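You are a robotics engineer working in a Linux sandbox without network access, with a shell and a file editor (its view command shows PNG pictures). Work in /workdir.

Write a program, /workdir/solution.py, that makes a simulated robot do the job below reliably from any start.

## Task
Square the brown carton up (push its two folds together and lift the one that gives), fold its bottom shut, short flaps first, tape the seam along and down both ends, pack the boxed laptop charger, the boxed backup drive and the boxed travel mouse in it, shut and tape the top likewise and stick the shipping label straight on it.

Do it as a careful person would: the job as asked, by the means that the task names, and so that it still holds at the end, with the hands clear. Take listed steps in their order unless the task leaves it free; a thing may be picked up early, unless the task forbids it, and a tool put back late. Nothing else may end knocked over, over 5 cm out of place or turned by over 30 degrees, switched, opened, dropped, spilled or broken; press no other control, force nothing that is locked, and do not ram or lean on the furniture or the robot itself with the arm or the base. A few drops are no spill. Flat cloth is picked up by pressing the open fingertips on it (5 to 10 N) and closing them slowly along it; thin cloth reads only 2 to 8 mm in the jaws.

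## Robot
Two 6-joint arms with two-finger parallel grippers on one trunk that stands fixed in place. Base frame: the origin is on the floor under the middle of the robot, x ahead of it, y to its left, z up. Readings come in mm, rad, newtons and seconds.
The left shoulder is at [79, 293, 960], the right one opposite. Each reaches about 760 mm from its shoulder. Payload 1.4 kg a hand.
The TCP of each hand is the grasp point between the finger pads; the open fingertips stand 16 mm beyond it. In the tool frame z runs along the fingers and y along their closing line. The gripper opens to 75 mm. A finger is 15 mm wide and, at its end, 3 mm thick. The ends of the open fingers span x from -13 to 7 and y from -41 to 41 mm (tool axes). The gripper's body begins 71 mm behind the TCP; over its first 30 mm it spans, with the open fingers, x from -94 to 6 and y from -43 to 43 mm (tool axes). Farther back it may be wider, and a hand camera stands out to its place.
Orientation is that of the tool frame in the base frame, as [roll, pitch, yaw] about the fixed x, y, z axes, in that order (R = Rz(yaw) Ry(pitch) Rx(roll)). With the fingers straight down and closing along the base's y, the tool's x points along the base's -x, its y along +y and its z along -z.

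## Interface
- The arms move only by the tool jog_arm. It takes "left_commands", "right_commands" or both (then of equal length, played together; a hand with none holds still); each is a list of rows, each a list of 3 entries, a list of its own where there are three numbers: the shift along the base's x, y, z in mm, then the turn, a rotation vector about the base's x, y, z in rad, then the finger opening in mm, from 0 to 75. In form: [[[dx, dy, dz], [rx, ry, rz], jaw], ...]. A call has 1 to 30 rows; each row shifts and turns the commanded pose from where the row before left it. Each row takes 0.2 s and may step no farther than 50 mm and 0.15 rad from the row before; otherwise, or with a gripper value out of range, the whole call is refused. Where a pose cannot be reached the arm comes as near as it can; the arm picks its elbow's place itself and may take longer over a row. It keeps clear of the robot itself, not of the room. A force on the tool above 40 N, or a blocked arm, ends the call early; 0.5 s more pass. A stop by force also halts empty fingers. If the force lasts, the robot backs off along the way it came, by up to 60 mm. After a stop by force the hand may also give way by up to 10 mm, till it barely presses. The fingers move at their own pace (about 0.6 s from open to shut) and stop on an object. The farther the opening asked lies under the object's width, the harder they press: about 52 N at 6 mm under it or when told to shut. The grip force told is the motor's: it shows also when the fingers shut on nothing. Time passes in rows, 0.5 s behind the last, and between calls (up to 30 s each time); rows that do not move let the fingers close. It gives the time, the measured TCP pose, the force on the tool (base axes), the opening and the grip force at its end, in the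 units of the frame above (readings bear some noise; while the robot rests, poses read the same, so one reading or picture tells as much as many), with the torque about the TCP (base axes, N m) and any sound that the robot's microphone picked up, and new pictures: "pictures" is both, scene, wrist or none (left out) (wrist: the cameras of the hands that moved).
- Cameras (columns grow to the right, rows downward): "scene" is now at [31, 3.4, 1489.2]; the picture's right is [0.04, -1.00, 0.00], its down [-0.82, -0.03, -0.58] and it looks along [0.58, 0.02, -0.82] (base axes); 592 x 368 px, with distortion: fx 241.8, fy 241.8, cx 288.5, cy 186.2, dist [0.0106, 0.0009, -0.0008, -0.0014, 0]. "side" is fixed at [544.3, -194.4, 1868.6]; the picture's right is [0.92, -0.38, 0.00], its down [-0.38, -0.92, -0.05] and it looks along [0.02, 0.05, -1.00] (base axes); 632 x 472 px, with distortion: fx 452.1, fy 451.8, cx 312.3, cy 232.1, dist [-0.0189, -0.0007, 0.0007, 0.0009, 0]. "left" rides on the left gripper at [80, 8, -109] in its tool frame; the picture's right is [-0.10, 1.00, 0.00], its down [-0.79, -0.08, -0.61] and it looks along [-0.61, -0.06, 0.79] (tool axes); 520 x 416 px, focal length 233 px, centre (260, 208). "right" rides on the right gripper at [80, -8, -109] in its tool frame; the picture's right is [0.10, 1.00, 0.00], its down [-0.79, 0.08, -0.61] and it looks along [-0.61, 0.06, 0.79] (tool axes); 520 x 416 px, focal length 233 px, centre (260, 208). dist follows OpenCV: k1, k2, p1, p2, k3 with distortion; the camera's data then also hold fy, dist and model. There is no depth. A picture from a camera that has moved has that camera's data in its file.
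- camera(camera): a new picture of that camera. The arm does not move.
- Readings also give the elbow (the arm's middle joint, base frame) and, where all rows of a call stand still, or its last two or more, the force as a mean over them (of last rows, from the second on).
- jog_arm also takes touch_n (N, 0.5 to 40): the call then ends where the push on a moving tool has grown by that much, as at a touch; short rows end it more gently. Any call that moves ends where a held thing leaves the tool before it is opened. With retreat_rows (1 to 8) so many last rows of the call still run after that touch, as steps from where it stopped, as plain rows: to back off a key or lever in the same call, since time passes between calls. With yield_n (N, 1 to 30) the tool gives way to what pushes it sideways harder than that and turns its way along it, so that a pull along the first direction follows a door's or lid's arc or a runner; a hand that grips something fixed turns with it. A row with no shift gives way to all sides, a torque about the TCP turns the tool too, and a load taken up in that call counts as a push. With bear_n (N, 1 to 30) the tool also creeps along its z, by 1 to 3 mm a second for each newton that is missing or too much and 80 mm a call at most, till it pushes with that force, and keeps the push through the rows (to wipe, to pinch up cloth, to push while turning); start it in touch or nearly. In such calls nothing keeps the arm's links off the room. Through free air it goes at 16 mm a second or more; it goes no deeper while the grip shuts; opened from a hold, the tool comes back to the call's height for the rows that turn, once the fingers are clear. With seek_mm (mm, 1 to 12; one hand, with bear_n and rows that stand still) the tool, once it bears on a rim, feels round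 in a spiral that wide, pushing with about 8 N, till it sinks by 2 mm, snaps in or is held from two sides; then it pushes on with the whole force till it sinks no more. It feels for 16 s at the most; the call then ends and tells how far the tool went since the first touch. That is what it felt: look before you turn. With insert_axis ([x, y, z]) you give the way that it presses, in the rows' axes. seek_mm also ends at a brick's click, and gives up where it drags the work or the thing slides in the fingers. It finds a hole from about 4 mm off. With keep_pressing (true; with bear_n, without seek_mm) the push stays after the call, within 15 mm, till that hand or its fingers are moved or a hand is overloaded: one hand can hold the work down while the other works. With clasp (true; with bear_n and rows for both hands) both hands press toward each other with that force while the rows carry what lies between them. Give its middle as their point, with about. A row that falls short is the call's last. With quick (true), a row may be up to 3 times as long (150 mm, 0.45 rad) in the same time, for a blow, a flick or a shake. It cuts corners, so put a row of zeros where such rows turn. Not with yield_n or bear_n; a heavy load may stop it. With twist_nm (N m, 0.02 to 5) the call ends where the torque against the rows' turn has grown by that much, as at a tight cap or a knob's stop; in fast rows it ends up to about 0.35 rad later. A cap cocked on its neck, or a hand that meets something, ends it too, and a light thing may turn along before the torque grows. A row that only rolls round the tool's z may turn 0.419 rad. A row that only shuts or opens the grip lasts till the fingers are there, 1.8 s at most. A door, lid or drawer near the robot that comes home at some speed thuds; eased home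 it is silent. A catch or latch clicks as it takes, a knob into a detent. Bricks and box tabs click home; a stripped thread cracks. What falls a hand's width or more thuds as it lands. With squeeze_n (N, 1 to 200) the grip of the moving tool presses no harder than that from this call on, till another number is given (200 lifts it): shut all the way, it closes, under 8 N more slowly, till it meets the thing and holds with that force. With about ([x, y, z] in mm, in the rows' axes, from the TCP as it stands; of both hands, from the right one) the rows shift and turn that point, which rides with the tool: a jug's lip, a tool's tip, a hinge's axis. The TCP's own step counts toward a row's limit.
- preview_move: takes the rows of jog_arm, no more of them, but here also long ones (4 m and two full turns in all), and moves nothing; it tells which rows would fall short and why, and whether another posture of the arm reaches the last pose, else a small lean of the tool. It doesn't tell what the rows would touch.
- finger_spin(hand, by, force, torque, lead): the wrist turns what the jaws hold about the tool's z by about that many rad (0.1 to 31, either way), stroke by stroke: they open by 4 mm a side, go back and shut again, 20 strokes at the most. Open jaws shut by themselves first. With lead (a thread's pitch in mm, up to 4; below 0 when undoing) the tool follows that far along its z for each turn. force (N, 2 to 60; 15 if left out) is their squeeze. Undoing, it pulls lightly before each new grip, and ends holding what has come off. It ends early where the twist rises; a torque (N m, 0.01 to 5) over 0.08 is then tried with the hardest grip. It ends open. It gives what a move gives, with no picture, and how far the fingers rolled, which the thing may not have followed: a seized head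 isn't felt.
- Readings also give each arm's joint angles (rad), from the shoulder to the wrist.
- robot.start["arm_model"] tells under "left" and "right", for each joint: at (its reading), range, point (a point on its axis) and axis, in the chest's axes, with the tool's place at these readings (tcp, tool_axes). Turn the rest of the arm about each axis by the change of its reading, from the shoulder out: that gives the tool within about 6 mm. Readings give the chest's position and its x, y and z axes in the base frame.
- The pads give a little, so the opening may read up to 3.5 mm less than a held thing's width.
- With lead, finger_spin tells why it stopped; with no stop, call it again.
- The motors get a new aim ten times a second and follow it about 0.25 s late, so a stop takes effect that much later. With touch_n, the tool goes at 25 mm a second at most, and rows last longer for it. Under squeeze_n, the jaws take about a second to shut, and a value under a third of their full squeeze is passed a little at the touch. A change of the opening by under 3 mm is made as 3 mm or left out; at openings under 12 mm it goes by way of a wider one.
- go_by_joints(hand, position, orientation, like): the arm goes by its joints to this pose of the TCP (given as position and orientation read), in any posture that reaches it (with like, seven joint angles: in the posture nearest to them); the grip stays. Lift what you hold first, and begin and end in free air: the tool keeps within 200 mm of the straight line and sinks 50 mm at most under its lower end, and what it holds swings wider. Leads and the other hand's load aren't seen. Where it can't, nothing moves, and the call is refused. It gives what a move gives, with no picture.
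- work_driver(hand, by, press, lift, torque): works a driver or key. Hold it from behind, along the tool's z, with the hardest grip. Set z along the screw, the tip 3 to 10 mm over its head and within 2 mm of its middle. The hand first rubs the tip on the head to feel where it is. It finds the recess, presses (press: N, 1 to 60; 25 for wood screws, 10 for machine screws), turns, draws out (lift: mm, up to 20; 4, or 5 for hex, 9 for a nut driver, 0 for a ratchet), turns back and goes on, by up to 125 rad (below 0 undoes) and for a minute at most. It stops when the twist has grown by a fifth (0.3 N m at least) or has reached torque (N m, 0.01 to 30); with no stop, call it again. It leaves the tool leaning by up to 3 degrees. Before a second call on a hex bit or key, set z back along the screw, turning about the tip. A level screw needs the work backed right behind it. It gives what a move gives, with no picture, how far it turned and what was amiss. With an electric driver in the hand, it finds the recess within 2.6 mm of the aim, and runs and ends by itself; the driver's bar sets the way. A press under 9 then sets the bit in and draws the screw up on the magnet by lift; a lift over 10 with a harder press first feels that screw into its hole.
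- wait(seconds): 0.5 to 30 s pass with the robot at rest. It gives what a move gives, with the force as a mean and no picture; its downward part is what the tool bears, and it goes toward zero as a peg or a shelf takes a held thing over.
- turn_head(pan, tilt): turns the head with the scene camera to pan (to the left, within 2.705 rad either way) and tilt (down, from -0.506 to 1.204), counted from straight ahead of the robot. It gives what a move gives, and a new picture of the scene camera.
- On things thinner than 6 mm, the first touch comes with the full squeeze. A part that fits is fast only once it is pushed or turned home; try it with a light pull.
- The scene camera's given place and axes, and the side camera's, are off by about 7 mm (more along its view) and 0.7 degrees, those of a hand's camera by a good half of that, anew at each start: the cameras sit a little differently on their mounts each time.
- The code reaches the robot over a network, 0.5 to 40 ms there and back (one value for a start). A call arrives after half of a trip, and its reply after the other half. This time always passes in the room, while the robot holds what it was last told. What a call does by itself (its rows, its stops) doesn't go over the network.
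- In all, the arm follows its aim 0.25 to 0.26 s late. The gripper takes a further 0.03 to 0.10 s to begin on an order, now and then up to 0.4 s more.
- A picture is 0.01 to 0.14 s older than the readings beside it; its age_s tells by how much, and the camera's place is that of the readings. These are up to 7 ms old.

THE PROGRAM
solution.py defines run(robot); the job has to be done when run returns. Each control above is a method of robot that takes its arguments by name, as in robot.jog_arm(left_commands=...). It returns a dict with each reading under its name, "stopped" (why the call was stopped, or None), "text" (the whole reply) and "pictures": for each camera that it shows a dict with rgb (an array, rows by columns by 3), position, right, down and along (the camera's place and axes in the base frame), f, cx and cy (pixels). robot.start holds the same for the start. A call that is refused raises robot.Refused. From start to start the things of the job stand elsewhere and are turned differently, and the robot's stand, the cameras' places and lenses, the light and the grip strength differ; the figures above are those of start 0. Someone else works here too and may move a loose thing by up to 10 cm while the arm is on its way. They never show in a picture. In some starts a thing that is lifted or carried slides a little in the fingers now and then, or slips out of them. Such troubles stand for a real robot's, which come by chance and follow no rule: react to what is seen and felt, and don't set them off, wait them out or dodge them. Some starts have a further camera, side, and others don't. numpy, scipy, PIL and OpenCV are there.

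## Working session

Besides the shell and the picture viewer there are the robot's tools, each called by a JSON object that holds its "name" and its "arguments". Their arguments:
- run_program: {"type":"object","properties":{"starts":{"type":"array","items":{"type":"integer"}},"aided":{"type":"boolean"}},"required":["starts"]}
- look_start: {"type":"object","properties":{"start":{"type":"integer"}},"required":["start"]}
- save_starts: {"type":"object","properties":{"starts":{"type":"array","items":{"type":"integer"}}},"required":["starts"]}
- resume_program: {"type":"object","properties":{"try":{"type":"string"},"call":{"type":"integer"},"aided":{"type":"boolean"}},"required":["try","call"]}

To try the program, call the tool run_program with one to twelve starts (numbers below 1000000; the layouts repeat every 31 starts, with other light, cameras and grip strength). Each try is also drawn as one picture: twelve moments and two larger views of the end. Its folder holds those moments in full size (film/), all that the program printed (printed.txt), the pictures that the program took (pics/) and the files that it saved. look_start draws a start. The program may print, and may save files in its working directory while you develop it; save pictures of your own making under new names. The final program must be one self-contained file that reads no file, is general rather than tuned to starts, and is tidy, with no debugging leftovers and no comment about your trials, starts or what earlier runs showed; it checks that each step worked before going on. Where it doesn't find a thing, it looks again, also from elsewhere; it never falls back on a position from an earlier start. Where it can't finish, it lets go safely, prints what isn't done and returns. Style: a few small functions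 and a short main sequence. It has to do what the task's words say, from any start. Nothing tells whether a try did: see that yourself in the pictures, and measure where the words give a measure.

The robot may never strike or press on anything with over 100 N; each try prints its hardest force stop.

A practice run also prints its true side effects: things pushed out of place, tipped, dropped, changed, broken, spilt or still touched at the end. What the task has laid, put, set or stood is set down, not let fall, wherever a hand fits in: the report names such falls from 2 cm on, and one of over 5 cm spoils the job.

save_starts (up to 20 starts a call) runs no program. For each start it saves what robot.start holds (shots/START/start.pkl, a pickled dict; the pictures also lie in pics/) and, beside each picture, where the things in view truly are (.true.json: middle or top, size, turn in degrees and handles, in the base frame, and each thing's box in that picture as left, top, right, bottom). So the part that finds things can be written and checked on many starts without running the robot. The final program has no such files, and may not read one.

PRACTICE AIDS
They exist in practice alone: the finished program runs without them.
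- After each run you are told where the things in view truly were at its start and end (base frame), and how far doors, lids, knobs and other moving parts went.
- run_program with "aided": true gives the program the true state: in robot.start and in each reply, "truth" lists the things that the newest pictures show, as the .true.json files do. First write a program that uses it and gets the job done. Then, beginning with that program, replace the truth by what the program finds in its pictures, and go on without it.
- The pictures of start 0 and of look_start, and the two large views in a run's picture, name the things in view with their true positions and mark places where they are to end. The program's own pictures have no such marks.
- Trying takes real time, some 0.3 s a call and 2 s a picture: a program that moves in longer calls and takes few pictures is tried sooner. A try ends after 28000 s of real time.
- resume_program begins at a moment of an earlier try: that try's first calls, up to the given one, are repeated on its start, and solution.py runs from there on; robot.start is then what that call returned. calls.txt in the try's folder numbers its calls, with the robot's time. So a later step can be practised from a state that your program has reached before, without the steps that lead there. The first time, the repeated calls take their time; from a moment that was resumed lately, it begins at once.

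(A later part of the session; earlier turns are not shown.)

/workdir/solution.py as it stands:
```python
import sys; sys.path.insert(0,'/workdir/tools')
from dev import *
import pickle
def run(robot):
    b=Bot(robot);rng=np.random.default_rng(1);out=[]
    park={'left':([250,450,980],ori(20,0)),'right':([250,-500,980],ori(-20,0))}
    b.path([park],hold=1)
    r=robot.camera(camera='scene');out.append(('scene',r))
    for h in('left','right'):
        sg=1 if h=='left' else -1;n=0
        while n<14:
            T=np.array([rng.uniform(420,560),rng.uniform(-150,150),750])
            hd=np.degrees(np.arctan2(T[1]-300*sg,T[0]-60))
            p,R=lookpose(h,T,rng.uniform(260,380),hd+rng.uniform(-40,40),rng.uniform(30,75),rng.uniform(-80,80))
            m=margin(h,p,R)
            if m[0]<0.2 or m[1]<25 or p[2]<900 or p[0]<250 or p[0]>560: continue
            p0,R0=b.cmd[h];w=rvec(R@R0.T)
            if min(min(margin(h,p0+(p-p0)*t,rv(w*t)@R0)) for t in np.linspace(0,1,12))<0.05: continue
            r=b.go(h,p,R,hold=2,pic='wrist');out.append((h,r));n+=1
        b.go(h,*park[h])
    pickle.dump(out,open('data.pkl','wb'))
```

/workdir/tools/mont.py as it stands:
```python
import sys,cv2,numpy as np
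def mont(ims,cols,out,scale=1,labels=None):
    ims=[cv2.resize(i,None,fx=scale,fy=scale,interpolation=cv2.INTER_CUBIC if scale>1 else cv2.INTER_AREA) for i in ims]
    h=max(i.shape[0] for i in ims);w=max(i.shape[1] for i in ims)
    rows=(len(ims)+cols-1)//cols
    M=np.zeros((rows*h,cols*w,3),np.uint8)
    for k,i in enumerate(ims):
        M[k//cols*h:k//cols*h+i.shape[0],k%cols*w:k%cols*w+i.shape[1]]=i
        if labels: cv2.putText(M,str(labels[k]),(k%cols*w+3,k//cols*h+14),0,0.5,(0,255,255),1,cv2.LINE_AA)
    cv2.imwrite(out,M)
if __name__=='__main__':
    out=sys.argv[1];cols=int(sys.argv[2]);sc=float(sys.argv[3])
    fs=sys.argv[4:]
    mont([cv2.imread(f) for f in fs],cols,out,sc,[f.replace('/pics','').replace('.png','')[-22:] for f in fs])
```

```bash
cd /workdir && ls && ls runs | tail -20 && cat tools/dev.py
```

```text
pics
runs
shots
solution.py
start0
tools
v
003_start0
004_start0
005_start1
006_start1
007_start1
008_start1
009_start1
009_start3
009_start6
import sys
sys.path.insert(0,'/workdir/tools')
import numpy as np, cv2
from scipy.spatial.transform import Rotation as Rot
from kin import *
np.set_printoptions(precision=1,suppress=True,linewidth=170)
D=np.diag([-1.,1,-1])
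def log(*a):
    with open('log.txt','a') as f: print(*a,file=f)
def rvec(R): return Rot.from_matrix(R).as_rotvec()
def unit(v): v=np.array(v,float); return v/np.linalg.norm(v)
def frame(z,x):
    z=unit(z);x=np.array(x,float);x=unit(x-z*(x@z));return np.column_stack([x,np.cross(z,x),z])
def ori(yaw,tilt=0,roll=0):
    "tool pointing down, tilted outward by tilt towards heading yaw, then rolled about own z (degrees)"
    y,t,r=np.radians([yaw,tilt,roll])
    return rv([0,0,y])@rv([0,-t,0])@D@rv([0,0,r])
class Bot:
    def __init__(s,robot):
        s.robot=robot;s.r=robot.start;s.cmd={h:s.pose(h) for h in('left','right')};s.jaw={h:(float(np.clip(s.r[h+'_finger_gap'],0,75)) if s.r[h+'_gripper_force']<5 else 0.) for h in s.cmd}
        s.truth={t['name']:t for t in s.r.get('truth',[])}
    def pose(s,h): return np.array(s.r[h+'_position']),Rot.from_euler('xyz',s.r[h+'_orientation']).as_matrix()
    def note(s,r):
        s.r=r
        for t in r.get('truth',[]) or []: s.truth[t['name']]=t
    def path(s,pts,v=30,w=0.12,hold=0,pic='none',tag='',**kw):
        "pts: list of dict hand->(p,R,jaw) waypoints"
        hs=sorted({h for p in pts for h in p});rows={h:[] for h in hs};cur={h:s.cmd[h] for h in hs}
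        for pt in pts:
            d={}
            for h in hs:
                p,R,j=(tuple(pt.get(h,()))+(None,)*3)[:3]
                p=cur[h][0] if p is None else np.array(p,float);R=cur[h][1] if R is None else R
                if j is not None: s.jaw[h]=float(j)
                d[h]=(p-cur[h][0],rvec(R@cur[h][1].T));cur[h]=(p,R)
                m=margin(h,p,R)
                if m[0]<0 or m[1]<0: log('  !! unreachable',h,p,ik(h,p,R)[0].round(2).tolist(),round(m[1]))
            n=int(max(max(np.linalg.norm(a)/v,np.linalg.norm(b)/w) for a,b in d.values())-1e-6)+1
            for h in hs: rows[h]+=[[(d[h][0]/n).tolist(),(d[h][1]/n).tolist(),s.jaw[h]]]*n
        for h in hs: rows[h]+=[[[0,0,0],[0,0,0],s.jaw[h]]]*hold
        N=len(rows[hs[0]])
        for i in range(0,N,30):
            r=s.robot.jog_arm(**{h+'_commands':rows[h][i:i+30] for h in hs},pictures=pic if i+30>=N else 'none',**kw)
            s.note(r)
            short='out of reach' in r['text']
            if r['stopped'] or short: break
        extra=[l for l in r['text'].split('\n') if not l.startswith(('time','left_','right_','chest','head')) and 'joints allow' not in l]
        for h in hs:
            p,R=s.pose(h)
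            log(tag,'t%.1f'%r['time'],h[0],p,'err',p-cur[h][0],np.degrees(rvec(R@cur[h][1].T)),'F',r[h+'_contact_force'],'gap',r[h+'_finger_gap'],r[h+'_gripper_force'],r['stopped'] or '',extra or '')
            s.cmd[h]=(p,R) if r['stopped'] or short else cur[h]
        return r
    def go(s,h,p=None,R=None,jaw=None,**kw): return s.path([{h:(p,R,jaw)}],**kw)
    def by(s,h,d,**kw): return s.go(h,s.cmd[h][0]+d,**kw)
    def grip(s,h,jaw,**kw): return s.go(h,jaw=jaw,hold=3,**kw)
    def cam(s,c):
        r=s.robot.camera(camera=c)
        for t in r.get('truth',[]) or []: s.truth[t['name']]=t
        return r['pictures'][c]
    def carton(s):
        for n,t in sorted(s.truth.items()):
            if 'brown' in n: log('   ',n[13:],t.get('centre',t.get('top')),t.get('now',t.get('yaw')),t.get('tilt',''),t.get('pivot',''),t.get('axis',''))
def lookpose(h,target,dist,heading,elev,roll=0):
    "camera at dist from target, looking along heading, elev below the horizon; target 20 deg off the tool axis"
    R=ori(heading,90-elev-20,roll)
    d=R@np.array([-np.sin(0.35),0,np.cos(0.35)])
    return np.array(target)-dist*d-R@np.array([80,0,-109.]),R
```

```bash
cd /workdir && cat tools/kin.py tools/cam.py tools/edge.py tools/ba1.py tools/s1.py
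```

```text
import numpy as np
from scipy.spatial.transform import Rotation as Rot
LO=np.array([-2.583,-1.536,0.035,-1.536,0.035,-2.059]);HI=np.array([3.019,2.059,3.054,1.536,3.107,2.059])
def rv(v): return Rot.from_rotvec(v).as_matrix()
def fk(h,q):
    s=1 if h=='left' else -1
    P=np.array([[0,0,0],[20,0,0],[20,0,264],[265,0,324],[339,0,324],[374.3,0,324],[505.3,0,280.]])+[60,300*s,960]
    A=np.array([[0,0,-s],[0,1,0],[0,1,0],[0,1,0],[0,0,s],[-s,0,0.]])
    R=np.array([[0,0,1],[0,1,0],[-1,0,0.]])
    d=np.array(q)-[0,0,np.pi/2,0,np.pi/2,0]
    for j in range(6):
        r=rv(A[j]*d[j]);P[j+1:]=P[j]+(P[j+1:]-P[j])@r.T;A[j+1:]=A[j+1:]@r.T;R=r@R
    return P,R,A
def ik(h,p,R):
    s=1 if h=='left' else -1
    W=np.array(p)-166.3*R[:,2]-44*R[:,0]-[60,300*s,960]
    a=np.arctan2(W[1],W[0]);Q=rv([0,0,-a])@R;z=Q[:,2]
    pit=np.arctan2(-z[2],z[0]);yaw=np.arcsin(np.clip(z[1],-1,1))
    if pit<-2: pit+=2*np.pi
    r=np.hypot(W[0],W[1])-20-74*np.cos(pit);e=W[2]+74*np.sin(pit)
    L1,L2=264,np.hypot(245,60);D=np.hypot(r,e)
    c=(D*D+L1*L1-L2*L2)/(2*D*L1)
    over=max(0,D-L1-L2)
    q2=np.arctan2(r,e)-np.arccos(np.clip(c,-1,1))
    f=np.arctan2(-(e-L1*np.cos(q2)),r-L1*np.sin(q2))+np.arctan2(60,245)
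    M=(rv([0,pit,0])@rv([0,0,yaw])).T@Q
    roll=np.arctan2(M[2,1],M[1,1])
    q=np.array([-s*a,q2,f-q2+np.pi/2,pit-f,np.pi/2+s*yaw,-s*roll])
    return q,516.2-D
def margin(h,p,R):
    q,m=ik(h,p,R)
    return min(np.min(q-LO),np.min(HI-q)),m
if __name__=='__main__':
    import pickle
    for s in [0,20]:
        st=pickle.load(open(f'/workdir/shots/{s}/start.pkl','rb'))
        for h in ['left','right']:
            R=Rot.from_euler('xyz',st[h+'_orientation']).as_matrix()
            q,m=ik(h,st[h+'_position'],R);print(q.round(3),m,st[h+'_joint angles'],fk(h,q)[0][-1],st[h+'_position'])
import numpy as np, cv2, json
def project(c,P):
    P=np.asarray(P,float)-c['position'];z=P@np.array(c['along']);z=np.maximum(z,1e-3)
    x=P@np.array(c['right'])/z;y=P@np.array(c['down'])/z
    if 'dist' in c:
        k1,k2,p1,p2,k3=c['dist'];r=np.minimum(x*x+y*y,4);g=1+k1*r+k2*r*r+k3*r**3
        x,y=x*g+2*p1*x*y+p2*(r+2*x*x),y*g+p1*(r+2*y*y)+2*p2*x*y
    return np.stack([c['cx']+c['f']*x,c['cy']+c.get('fy',c['f'])*y],-1)
def topview(c,z=740,x0=100,x1=900,y0=-800,y1=500,s=2):
    X,Y=np.meshgrid(np.arange(x1,x0,-s),np.arange(y1,y0,-s),indexing='ij')
    uv=project(c,np.stack([X,Y,X*0+z],-1)).astype(np.float32)
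    return cv2.remap(c['rgb'],uv[...,0],uv[...,1],cv2.INTER_CUBIC)
def load(f):
    c=json.load(open(f.replace('.png','.json')));c={k:(np.array(v) if isinstance(v,list) else v) for k,v in c.items()}
    c['rgb']=cv2.imread(f)[...,::-1].copy();return c
import sys; sys.path.insert(0,'/workdir/tools')
from dev import *
from cam import *
import pickle,itertools
from scipy.optimize import least_squares
from scipy.ndimage import map_coordinates
np.set_printoptions(precision=2)
def tone(c):
    tv=topview(c,x0=380,x1=700,y0=-600,y1=400,s=5).reshape(-1,3).astype(float);tv=tv[tv.min(1)>40]
    br=tv.min(1);W=np.median(tv[(br>np.percentile(br,80))&(br<np.percentile(br,95))],0)
    im=cv2.GaussianBlur(c['rgb'].astype(np.float32),(0,0),0.8);L=np.log((im+4)/(W+4))
    c['im']=im;c['a']=L[...,0]-L[...,1];c['b']=L[...,2]-L[...,1];c['l']=L.mean(2)
    a,b,l=c['a'],c['b'],c['l']
    c['cls']=dict(mat=(a<-.22)&(a>-.65)&(abs(b)<.16)&(l>-1.3),table=(abs(a)<.09)&(abs(b)<.12)&(l>-.55),card=(a>.1)&(a<.3)&(b<-.12)&(b>-.38)&(l>-1.1),
      blue=(b>.25),orange=(a>.3)&(b<-.3),drive=(a<-.5)&(b<-.1),dark=(l<-.9)&(abs(a)<.25)&(abs(b)<.3),white=(l>-.3)&(abs(a)<.1)&(b>-.05),floor=(a>.15)&(b>-.1))
    c['cls']['ground']=c['cls']['mat']|c['cls']['table']
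def hits(c,A,B,N,ci,co,reach,step=8):
    "edge A-B (arrays), N points to inside"
    n=max(2,int(np.linalg.norm(B-A)/step));P=A+np.linspace(.05,.95,n)[:,None]*(B-A)
    P=P[(P-c['position'])@c['along']>40]
    if not len(P): return np.zeros((0,7))
    uv=project(c,P);d=project(c,P+unit(B-A))-uv;d/=np.linalg.norm(d,axis=1)[:,None];nn=d[:,::-1]*[1,-1]
    nn*=-np.sign(((project(c,P+N)-uv)*nn).sum(1))[:,None]
    t=np.arange(-reach-3,reach+3.1,.5);S=(uv[:,None]+t[None,:,None]*nn[:,None]).astype(np.float32)
    def g(im): return cv2.remap(im.astype(np.float32),S[...,0],S[...,1],cv2.INTER_LINEAR)
    I,O,C=g(c['cls'][ci]),g(c['cls'][co]),g(c['im'])
    G=np.linalg.norm(C[:,7:-5]-C[:,5:-7],axis=2);sc=I[:,:-12]*O[:,12:]*G
    k=sc.argmax(1).clip(1,sc.shape[1]-2);i=np.arange(len(P));g0,g1,g2=G[i,k-1],G[i,k],G[i,k+1]
    ok=(sc[i,k]>5)&(g1>=g0)&(g1>=g2)
    tt=t[k+6]+.25*(g0-g2)/np.minimum(g0-2*g1+g2,-1e-3)
    return np.c_[P,uv+tt[:,None]*nn,nn][ok]
def poly(Q):
    Q=np.array(Q,float);m=Q.mean(0);return [(Q[i],Q[(i+1)%len(Q)],unit(m-(Q[i]+Q[(i+1)%len(Q)])/2)) for i in range(len(Q))]
SQ=np.array([[1,1,0],[1,-1,0],[-1,-1,0],[-1,1,0]])*.5
def silhouette(eye,C,R,size):
    out=[];h=np.array(size)/2;e=R.T@(eye-C)
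    for k in range(3):
        i,j=(k+1)%3,(k+2)%3
        for si in(-1,1):
            for sj in(-1,1):
                if (si*e[i]>h[i])!=(sj*e[j]>h[j]):
                    m=np.zeros(3);m[i]=si*h[i];m[j]=sj*h[j];d=np.eye(3)[k]*h[k]
                    out.append((C+R@(m-d),C+R@(m+d),-R@unit(m)))
    return out
from edge import *
from col import truth
run=sys.argv[1];data=pickle.load(open(run+'/data.pkl','rb'))
T={}
for h,r in data:
    for t in r['truth']: T[t['name']]=t
views=[]
for h,r in data:
    c=dict(r['pictures'][h]);tone(c);c['h']=h;c['c0']={k:c[k] for k in('position','right','down','along')}
    if h!='scene':
        c['p']=np.array(r[h+'_position']);c['R']=Rot.from_euler('xyz',r[h+'_orientation']).as_matrix()
        c['q']=np.delete(r[h+'_joint angles'],2);c['F']=r[h+'_mean force'];c['M']=r[h+'_ft_torque']
    views.append(c)
# mat guess
c=views[0];tv=topview(dict(c,rgb=c['cls']['mat'].astype(np.uint8)),x0=200,x1=800,y0=-400,y1=300,s=2)
tv=cv2.morphologyEx(tv,cv2.MORPH_OPEN,np.ones((9,9)));n,lab,stt,_=cv2.connectedComponentsWithStats(tv);i,j=np.nonzero(lab==1+stt[1:,4].argmax())
mat0=np.array([800-2*i.min()-180,300-2*j.max()+180,0.]);print('mat0',mat0)
def place(c,d):
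    R=rv(d[3:]);c['position']=c['c0']['position']+d[:3]
    for k in('right','down','along'): c[k]=R@c['c0'][k]
def collect(c,mat,reach):
    H=[];M=rv([0,0,mat[2]]);m0=np.r_[mat[:2],740]
    Hm=np.vstack([hits(c,A,B,N,'mat','table',reach) for A,B,N in poly(SQ*360@M.T+m0)]);Hm[:,:3]=(Hm[:,:3]-m0)@M
    for n,k in(('boxed laptop charger','blue'),('boxed backup drive','drive'),('boxed travel mouse','orange')):
        t=T[n];H+=[hits(c,A,B,N,k,'ground',reach) for A,B,N in silhouette(c['position'],np.array(t['centre']),rv([0,0,np.radians(t['yaw'])]),t['size'])]
    t=T['shipping label'];H+=[hits(c,A,B,N,'white','dark',reach) for A,B,N in poly(SQ*t['size']@rv([0,0,np.radians(t['yaw'])]).T+t['centre'])]
    t=T['brown carton'];Rc=rv([0,0,np.radians(t['yaw'])]);C=np.array(t['centre'])
    e=Rc.T@(c['position']-C)
    for a,b,N in[([47,121.5,10.5],[252,121.5,10.5],[0,-1,0]),([47,-121.5,10.5],[252,-121.5,10.5],[0,1,0]),([252,-121,10.5],[252,121,10.5],[-1,0,0]),([-102,-117,5.5],[-102,117,5.5],[1,0,0])]:
        if (e-a)@N>0: H.append(hits(c,C+Rc@a,C+Rc@b,Rc@N,'card','ground',reach))
    c['Hm']=Hm;c['H']=np.vstack(H)
def resid(c,mat):
    P=np.vstack([c['Hm'][:,:3]@rv([0,0,mat[2]]).T+np.r_[mat[:2],740],c['H'][:,:3]]);H=np.vstack([c['Hm'],c['H']])
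    return ((project(c,P)-H[:,3:5])*H[:,5:]).sum(1)
def jointmodel(c,x):
    "x: 6 offsets, 6 mount"
    P0,R0,A0=fk(c['h'],c['q']);P,R,_=fk(c['h'],c['q']+x[:6]);dR=R@R0.T
    pos=P[-1]+dR@(c['c0']['position']-P0[-1])+R@x[6:9]
    return np.r_[pos-c['c0']['position'],rvec(rv(R@x[9:12])@dR)]
x=np.r_[mat0,np.zeros(6+24)];sig=np.r_[50,50,.2,[7]*3,[.012]*3,([.04]*6+[4]*3+[.007]*3)*2]
def setall(x):
    for c in views: place(c,x[3:9] if c['h']=='scene' else jointmodel(c,x[9:21] if c['h']=='left' else x[21:]))
for reach in(25,15,8,5,4):
    setall(x)
    for c in views: collect(c,x[:3],reach)
    def f(y):
        setall(y);return np.r_[np.concatenate([resid(c,y[:3]) for c in views]),(y-np.r_[mat0,np.zeros(30)])/sig]
    s=least_squares(f,x,x_scale=sig,loss='cauchy',f_scale=reach/4,max_nfev=15);x=s.x
    print(reach,len(s.fun),np.median(abs(s.fun)))
print('mat',x[:3],'scene',x[3:6],np.degrees(x[6:9]))
for k in(9,21): print('off',np.degrees(x[k:k+6]),'mount',x[k+6:k+9],np.degrees(x[k+9:k+12]))
setall(x);out=[]
for c in views[1:]:
    xx=x[9:21] if c['h']=='left' else x[21:];r0=resid(c,x[:3])
    def f(d):
        place(c,jointmodel(c,xx+np.r_[d,np.zeros(6)]));return np.r_[resid(c,x[:3]),d/0.01]
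    d=np.zeros(6)
    for reach in(6,3):
        f(d);collect(c,x[:3],reach);s=least_squares(f,d,x_scale=.01,loss='cauchy',f_scale=.7);d=s.x
    P0,R0,_=fk(c['h'],c['q']);P,R,_=fk(c['h'],c['q']+xx[:6]+d);P1=fk(c['h'],c['q']+xx[:6])[0]
    print(c['h'][0],len(r0),'%.2f %.2f'%(np.median(abs(r0)),np.median(abs(s.fun))),'dq',np.degrees(d),'tcp err',P[-1]-P0[-1],'vs model',P[-1]-P1[-1],'ang %.1f'%np.degrees(np.linalg.norm(rvec(R@R0.T))))
import sys; sys.path.insert(0,'/workdir/tools')
from dev import *
Z=np.array([0,0,1.])
def gunR(m,phi):
    f=np.radians(phi);x=-np.cos(f)*Z+np.sin(f)*m;y=-np.sin(f)*Z-np.cos(f)*m
    return np.column_stack([x,y,np.cross(x,y)])
ROLLER=np.array([103,-60,0.]);GRIP=np.array([-106,-26.5,0])
def tool(p,m,phi,Rg):
    G=gunR(m,phi);return p+G@(GRIP-ROLLER),G@Rg
if __name__=='__main__':
  for h in['right','left']:
   for flip in(0,180):
    for t in(-20,0,20,35,50):
        Rg=ori(0,t,flip);row=[]
        for psi in range(0,360,20):
            m=np.array([np.cos(np.radians(psi)),np.sin(np.radians(psi)),0]);w=9
            for top in(831,906):
                C=np.array([450,-170,top])
                for s,dz,phi in[(-117,-45,5),(-117,12,5),(0,12,-10),(117,12,-45),(117,-45,-50),(117,-45,-38)]:
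                    a,r=margin(h,*tool(C+s*m+dz*Z,m,phi,Rg));w=min(w,a if r>0 else r/100)
            row.append('%4d'%np.degrees(w))
        print(h[0],'%3d %3d'%(flip,t),''.join(row))
  print('         ',''.join('%4d'%p for p in range(0,360,20)))
```

```bash
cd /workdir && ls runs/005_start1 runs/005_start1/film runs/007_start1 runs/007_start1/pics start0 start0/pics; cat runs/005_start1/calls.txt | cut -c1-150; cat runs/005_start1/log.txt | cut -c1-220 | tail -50
```

```text
runs/005_start1:
calls.txt
film
film.png
pics
printed.txt
solution.py

runs/005_start1/film:
00_0s.png
01_6s.png
02_11s.png
03_17s.png
04_23s.png
05_28s.png
06_33s.png
07_39s.png
08_46s.png
09_47s.png
10_67s.png
11_67s.png

runs/007_start1:
calls.txt
film
film.png
pics
printed.txt
solution.py

runs/007_start1/pics:
000_left.json
000_left.png
000_right.json
000_right.png
000_scene.json
000_scene.png
000_side.json
000_side.png
001_left.json
001_left.png
001_right.json
001_right.png
001_scene.json
001_scene.png
002_right.json
002_right.png
003_right.json
003_right.png
004_right.json
004_right.png
006_right.json
006_right.png
007_right.json
007_right.png
007_scene.json
007_scene.png
008_left.json
008_left.png
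009_left.json
009_left.png
010_left.json
010_left.png
012_left.json
012_left.png
015_right.json
015_right.png
015_scene.json
015_scene.png
016_left.json
016_left.png
019_right.json
019_right.png
019_scene.json
019_scene.png
020_left.json
020_left.png

start0:
pics

start0/pics:
000_left.json
000_left.png
000_right.json
000_right.png
000_scene.json
000_scene.png
000_side.json
000_side.png
1 5.8 s jog_arm
2 6.9 s jog_arm
3 8.0 s jog_arm
4 9.2 s jog_arm
5 10.3 s jog_arm
6 11.4 s jog_arm
7 12.6 s jog_arm
8 13.7 s jog_arm
9 14.8 s jog_arm
10 15.9 s jog_arm
11 17.1 s jog_arm
12 18.2 s jog_arm
13 19.4 s jog_arm
14 20.5 s jog_arm
15 21.6 s jog_arm
16 22.7 s jog_arm
17 23.9 s jog_arm
18 23.9 s camera
19 23.9 s camera
20 23.9 s camera
21 24.9 s jog_arm
22 24.9 s camera
23 25.9 s jog_arm
24 25.9 s camera
25 26.8 s jog_arm
26 26.8 s camera
27 27.8 s jog_arm
28 27.8 s camera
29 28.9 s jog_arm
30 28.9 s camera
31 30.1 s jog_arm
32 30.1 s camera
33 31.5 s jog_arm
34 31.5 s camera
35 32.8 s jog_arm
36 32.8 s camera
37 34.4 s jog_arm
38 34.4 s camera
39 35.9 s jog_arm
40 36.0 s camera
41 37.5 s jog_arm
42 37.5 s camera
43 39.1 s jog_arm
44 39.1 s camera
45 40.6 s jog_arm
46 40.6 s camera
47 42.2 s jog_arm
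48 42.2 s camera
49 45.8 s jog_arm
50 45.8 s camera
51 46.7 s jog_arm
52 46.8 s camera
53 67.3 s wait
54 67.3 s cameracat: runs/005_start1/log.txt: No such file or directory
```

View /workdir/shots/1/pics/000_side.png

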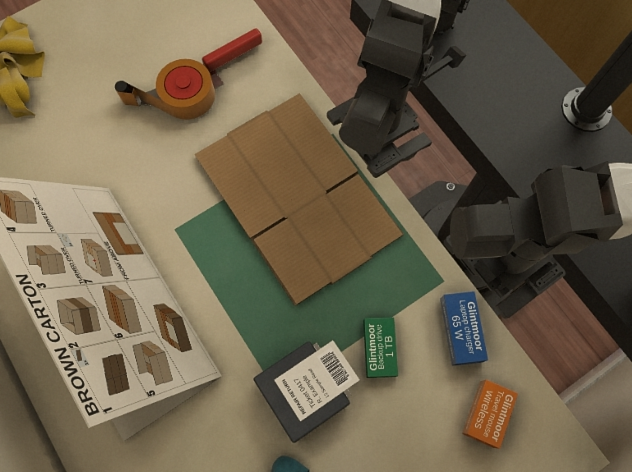

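```bash
cd /workdir && cat runs/005_start1/solution.py; tail -60 runs/005_start1/printed.txt | cut -c1-200; cat runs/007_start1/solution.py
```

```text
import sys; sys.path.insert(0,'/workdir/tools')
from dev import *
def tip(p,R): return np.array(p,float)-R@[0,0,16]
def run(robot):
    b=Bot(robot)
    RL=ori(-70,45,-90);RR=ori(40,25,0)
    for r in(-90,90): print(r,ori(-70,45,r)[:,0],ik('left',[450,10,750],ori(-70,45,r)))
    RL=ori(-70,45,90)
    A=np.array([450,-10,740.]);B=np.array([450,-370,740.])
    b.path([{'left':(tip(A+[0,15,60],RL),RL,0),'right':(tip(B+[0,-20,60],RR),RR,0)}],hold=2,pic='both')
    for h in('left','right'):
        b.by(h,[0,0,-40],hold=1)
        for i in range(7): b.by(h,[0,0,-4],hold=2)
    b.cam('left');b.cam('right');b.cam('side')
    for i in range(4):
        b.by('right',[0,10,0],hold=1);b.cam('side');b.carton()
    P=np.array([450,-205,742.])
    for a in [5,10,20,30,45,60,75,90,105,120]:
        t=np.radians(a);r=145 if a<40 else 135
        b.go('right',tip(P+[0,-r*np.cos(t),r*np.sin(t)-4],RR),v=10,hold=1)
        b.cam('side');print(a,[(b.truth['brown carton '+n].get('now')) for n in('left wall','back wall')],b.truth['brown carton']['centre'])
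    b.by('right',[0,-120,20],v=10,hold=2,pic='both');b.cam('side');b.carton()
    b.by('left',[0,60,120],v=15,hold=2,pic='both');b.cam('side');b.carton()
    robot.wait(seconds=20);b.cam('side');b.carton()
 t30.1 r [ 447.2 -360.   777.1] err [ 2.4 -7.9 -0.6] [-2.3 -0.6 -0.1] F [0.0, -2.9, -1.4] gap 0.0 42.1  
10 [2.0, 178.0] [449.0, -101.0, 748.0]
 t31.5 r [ 449.5 -355.7  801.4] err [  4.7 -10.1  -0.7] [-2.6 -1.2  0. ] F [0.4, -4.1, -0.8] gap 0.0 42.0  
20 [2.0, 178.0] [449.0, -99.0, 755.0]
 t32.8 r [ 452.3 -350.   824.7] err [  7.5 -15.1  -0.3] [-4.  -1.8 -0.1] F [0.2, -4.7, -0.8] gap 0.0 42.4  
30 [2.0, 178.0] [449.0, -98.0, 762.0]
 t34.4 r [ 457.3 -330.   849. ] err [ 12.5 -25.2   1. ] [-6.9 -2.9 -0.9] F [1.1, -8.4, 1.4] gap 0.0 42.1  
45 [10.4, 169.6] [448.0, -87.0, 763.0]
 t35.9 r [ 451.  -289.5  870.4] err [  6.2 -12.7   1. ] [-3.5 -1.5 -0.4] F [0.7, -4.1, 1.5] gap 0.0 42.4  
60 [53.9, 126.1] [448.0, -90.0, 742.0]
 t37.5 r [ 453.2 -259.2  887.1] err [  8.4 -14.9   4.2] [-3.8 -2.5 -0.3] F [-1.5, -6.6, 8.3] gap 0.0 41.7  
75 [67.7, 112.3] [449.0, -91.0, 742.0]
 t39.1 r [ 453.1 -218.4  897.4] err [ 8.3 -9.1  9.9] [-2.3 -2.9 -0.3] F [-3.9, -4.9, 14.5] gap 0.0 42.4  
90 [85.2, 94.8] [450.0, -91.0, 743.0]
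 t40.6 r [ 457.1 -175.8  889.9] err [12.3 -1.4  7. ] [-0.3 -3.6  0.3] F [2.5, -2.9, 2.0] gap 0.0 42.6  
105 [112.9, 67.1] [455.0, -115.0, 744.0]
 t42.2 r [ 448.1 -150.3  872. ] err [ 3.3 -8.5  2.6] [-2.  -1.3  0.2] F [-0.5, -2.6, 0.7] gap 0.0 42.1  
120 [135.0, 45.0] [457.0, -137.0, 751.0]
 t45.8 r [ 445.7 -264.   888.1] err [ 0.9 -2.2 -1.3] [-0.5 -0.2 -0.6] F [-0.2, -0.3, -1.9] gap 0.0 41.4  
     [456.0, -127.0, 742.0] -81.0 0  
    back bottom flap [376.0, -155.0, 896.0] -1.3  [414.0, -149.0, 895.0] [0.16, -0.99, 0.0]
    back top flap [541.0, -128.0, 895.0] 0.0  [504.0, -134.0, 895.0] [-0.16, 0.99, 0.0]
    back wall [459.0, -141.0, 895.0] 95.6  [476.0, -245.0, 893.0] [-0.99, -0.16, 0.0]
    front bottom flap [374.0, -147.0, 752.0] 0.0  [412.0, -142.0, 751.0] [-0.11, 0.99, 0.08]
    front top flap [539.0, -113.0, 742.0] 1.1  [501.0, -120.0, 742.0] [0.16, -0.99, 0.0]
    inside [417.0, -134.0, 818.0] -81.0   
    left bottom flap [361.0, -43.0, 818.0] 1.4  [399.0, -36.0, 819.0] [0.02, -0.1, 1.0]
    left top flap [519.0, -16.0, 819.0] 0.0  [481.0, -22.0, 819.0] [-0.02, 0.1, -1.0]
    left wall [440.0, -29.0, 819.0] 84.4  [441.0, -38.0, 893.0] [-0.99, -0.16, 0.0]
    right bottom flap [396.0, -253.0, 818.0] -0.0  [434.0, -247.0, 818.0] [-0.02, 0.1, -1.0]
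    right top flap [554.0, -227.0, 818.0] -0.0  [516.0, -233.0, 818.0] [0.02, -0.1, 1.0]
    right wall [475.0, -240.0, 818.0] 84.4  [474.0, -231.0, 743.0] [-0.99, -0.16, 0.0]
  !! unreachable left [446.1  75.6 863.3] [0.4, 0.31, 2.23, -0.0, 1.03, -2.22] 235
 t46.7 l [446.8  22.9 765.2] err [  0.7 -52.7 -98.1] [-0.2 -0.5  1.5] F [0.0, -0.7, -0.5] gap 0.0 42.3  ['left hand out of reach, approached as far as the arm can: row 2 (row 2: joint 6 at its end (1 
     [456.0, -127.0, 742.0] -81.0 0  
    back bottom flap [376.0, -155.0, 896.0] -1.3  [414.0, -149.0, 895.0] [0.16, -0.99, 0.0]
    back top flap [541.0, -128.0, 895.0] 0.0  [504.0, -134.0, 895.0] [-0.16, 0.99, 0.0]
    back wall [459.0, -141.0, 895.0] 95.6  [476.0, -245.0, 893.0] [-0.99, -0.16, 0.0]
    front bottom flap [373.0, -141.0, 742.0] 0.0  [411.0, -135.0, 742.0] [-0.16, 0.99, 0.0]
    front top flap [539.0, -113.0, 742.0] 1.1  [501.0, -120.0, 742.0] [0.16, -0.99, 0.0]
    inside [417.0, -134.0, 818.0] -81.0   
    left bottom flap [361.0, -43.0, 818.0] 1.4  [399.0, -36.0, 819.0] [0.02, -0.1, 1.0]
    left top flap [519.0, -16.0, 819.0] 0.0  [481.0, -22.0, 819.0] [-0.02, 0.1, -1.0]
    left wall [440.0, -29.0, 819.0] 84.4  [441.0, -38.0, 893.0] [-0.99, -0.16, 0.0]
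    right bottom flap [396.0, -253.0, 818.0] -0.0  [434.0, -246.0, 818.0] [-0.02, 0.1, -1.0]
    right top flap [554.0, -227.0, 818.0] -0.0  [516.0, -233.0, 818.0] [0.02, -0.1, 1.0]
    right wall [475.0, -240.0, 818.0] 84.4  [473.0, -231.0, 743.0] [-0.99, -0.16, 0.0]
     [456.0, -127.0, 742.0] -81.0 0  
    back bottom flap [376.0, -156.0, 896.0] -1.2  [414.0, -149.0, 895.0] [0.16, -0.99, 0.0]
    back top flap [541.0, -128.0, 895.0] 0.0  [504.0, -135.0, 895.0] [-0.16, 0.99, 0.0]
    back wall [459.0, -142.0, 895.0] 95.9  [476.0, -246.0, 893.0] [-0.99, -0.16, 0.0]
    front bottom flap [373.0, -141.0, 742.0] 0.0  [411.0, -134.0, 742.0] [-0.16, 0.99, 0.0]
    front top flap [539.0, -113.0, 742.0] 1.1  [501.0, -120.0, 742.0] [0.16, -0.99, 0.0]
    inside [417.0, -134.0, 818.0] -81.0   
    left bottom flap [361.0, -43.0, 818.0] 1.3  [399.0, -36.0, 818.0] [0.02, -0.1, 0.99]
    left top flap [519.0, -16.0, 818.0] 0.0  [481.0, -22.0, 818.0] [-0.02, 0.1, -0.99]
    left wall [440.0, -29.0, 818.0] 84.1  [441.0, -38.0, 893.0] [-0.99, -0.16, 0.0]
    right bottom flap [396.0, -253.0, 818.0] -0.0  [434.0, -247.0, 818.0] [-0.02, 0.1, -0.99]
    right top flap [554.0, -227.0, 818.0] -0.0  [516.0, -233.0, 818.0] [0.02, -0.1, 0.99]
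    right wall [475.0, -240.0, 818.0] 84.1  [473.0, -231.0, 743.0] [-0.99, -0.16, 0.0]
import sys; sys.path.insert(0,'/workdir/tools')
from dev import *
def run(robot):
    b=Bot(robot)
    b.path([{'left':([300,300,950],D),'right':([330,-480,920],ori(0,10))}],hold=2,pic='both')
    g=b.truth['red tape gun'];print(g)
    G=rv([0,0,np.radians(g['yaw'])]);H=np.array(g['handles'][0])+G@[25,0,0]
    R=ori(g['yaw'],30)
    b.go('right',H-R@[0,0,70],R,55,hold=2,pic='wrist')
    b.go('right',H,R,55,v=15,hold=2,pic='wrist')
    b.grip('right',0,pic='wrist');print(b.truth['red tape gun'])
    b.by('right',[0,0,100],v=15,hold=2,pic='wrist');print(b.truth['red tape gun'])
    Rg=G.T@R
    def gun(p,Gn): return np.array(p)-Gn@[215,-35,0],Gn@Rg
    Gn=rv([0,0,1.3])
    b.go('right',*gun([450,-50,850],Gn),hold=2,pic='both');print(b.truth['red tape gun'])
    T=[450,-50,850]
    for hd,el,d in[(-50,70,170),(-50,30,170),(-10,40,170),(-90,40,170)]:
        b.go('left',*lookpose('left',T,d,hd,el),hold=1,pic='wrist')
    b.go('left',[300,300,950],D)
    Gn=rv([0,0,1.0])@rv([-1.2,0,0])
    b.go('right',*gun([450,-50,870],Gn),hold=2,pic='both');print(b.truth['red tape gun'])
    b.go('left',*lookpose('left',[450,-50,870],170,-50,50),hold=1,pic='wrist')
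    b.go('left',[300,300,950],D)
    Gn=rv([0,0,1.0])@rv([1.2,0,0])
    b.go('right',*gun([450,-50,870],Gn),hold=2,pic='both');print(b.truth['red tape gun'])
    b.go('left',*lookpose('left',[450,-50,870],170,-50,50),hold=1,pic='wrist')
```

View /workdir/runs/005_start1/film.png

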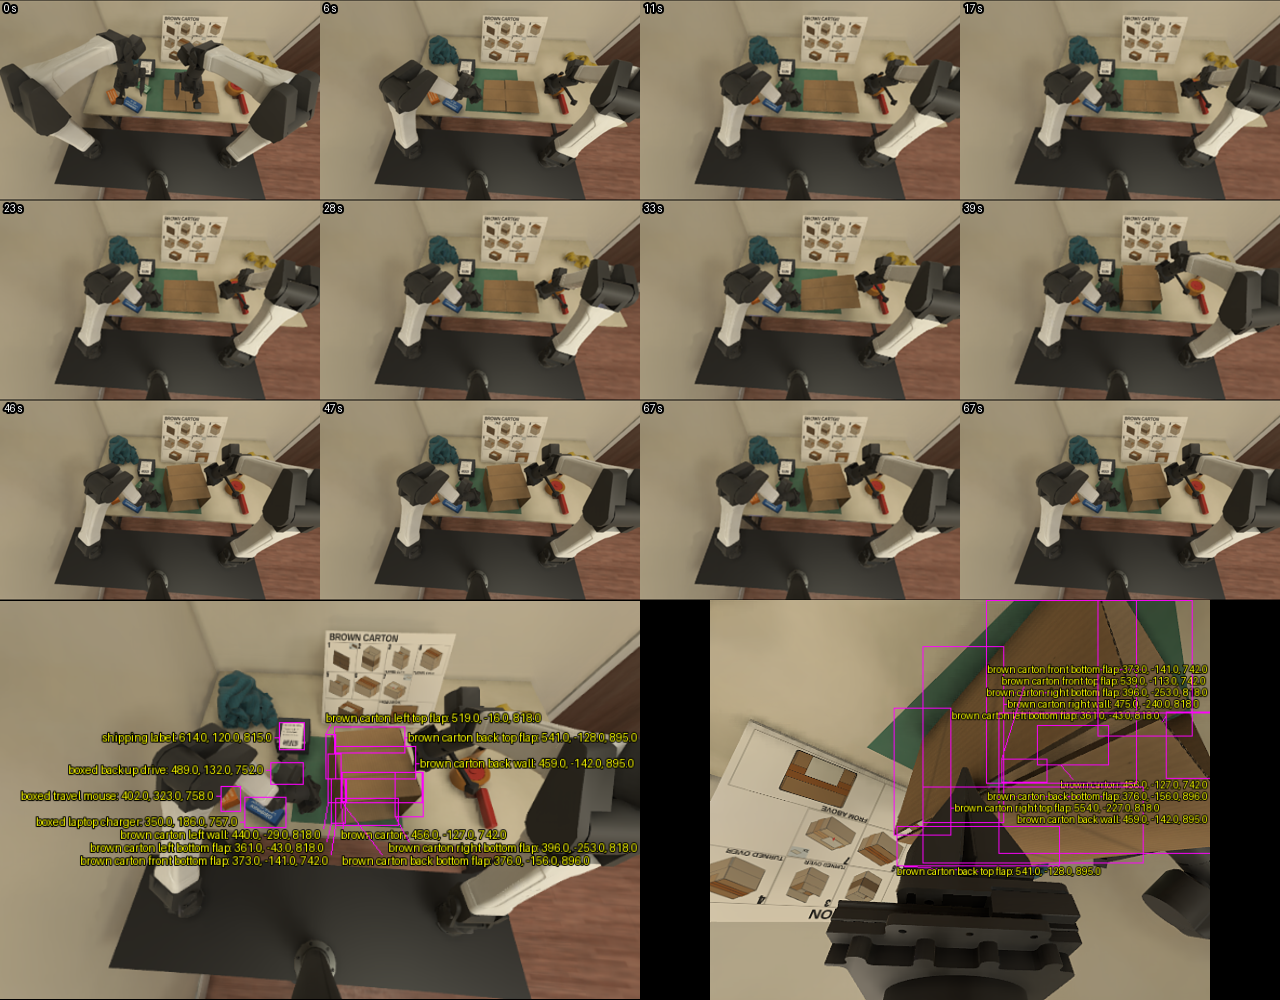

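```bash
cd /workdir && cd runs/007_start1/pics && python3 ../../../tools/mont.py ../../../v/g.png 3 1 008_left.png 009_left.png 010_left.png 012_left.png 016_left.png 020_left.png; grep -n gun ../printed.txt | cut -c1-400 | head -3
```

```text
3:{'name': 'red tape gun', 'centre': [479.0, -500.0, 769.0], 'size': [307.0, 125.0, 58.0], 'yaw': 0.0, 'tilt': 0, 'foot_top_z': [740.0, 798.0], 'handles': [[386.0, -517.0, 769.0]]}
7:{'name': 'red tape gun', 'centre': [480.0, -502.0, 769.0], 'size': [307.0, 125.0, 58.0], 'yaw': 1.0, 'tilt': 0, 'foot_top_z': [740.0, 798.0], 'handles': [[386.0, -521.0, 769.0]]}
9:{'name': 'red tape gun', 'centre': [470.0, -502.0, 855.0], 'size': [307.0, 125.0, 58.0], 'yaw': 0.0, 'tilt': 3, 'foot_top_z': [816.0, 893.0], 'handles': [[376.0, -520.0, 860.0]]}
```

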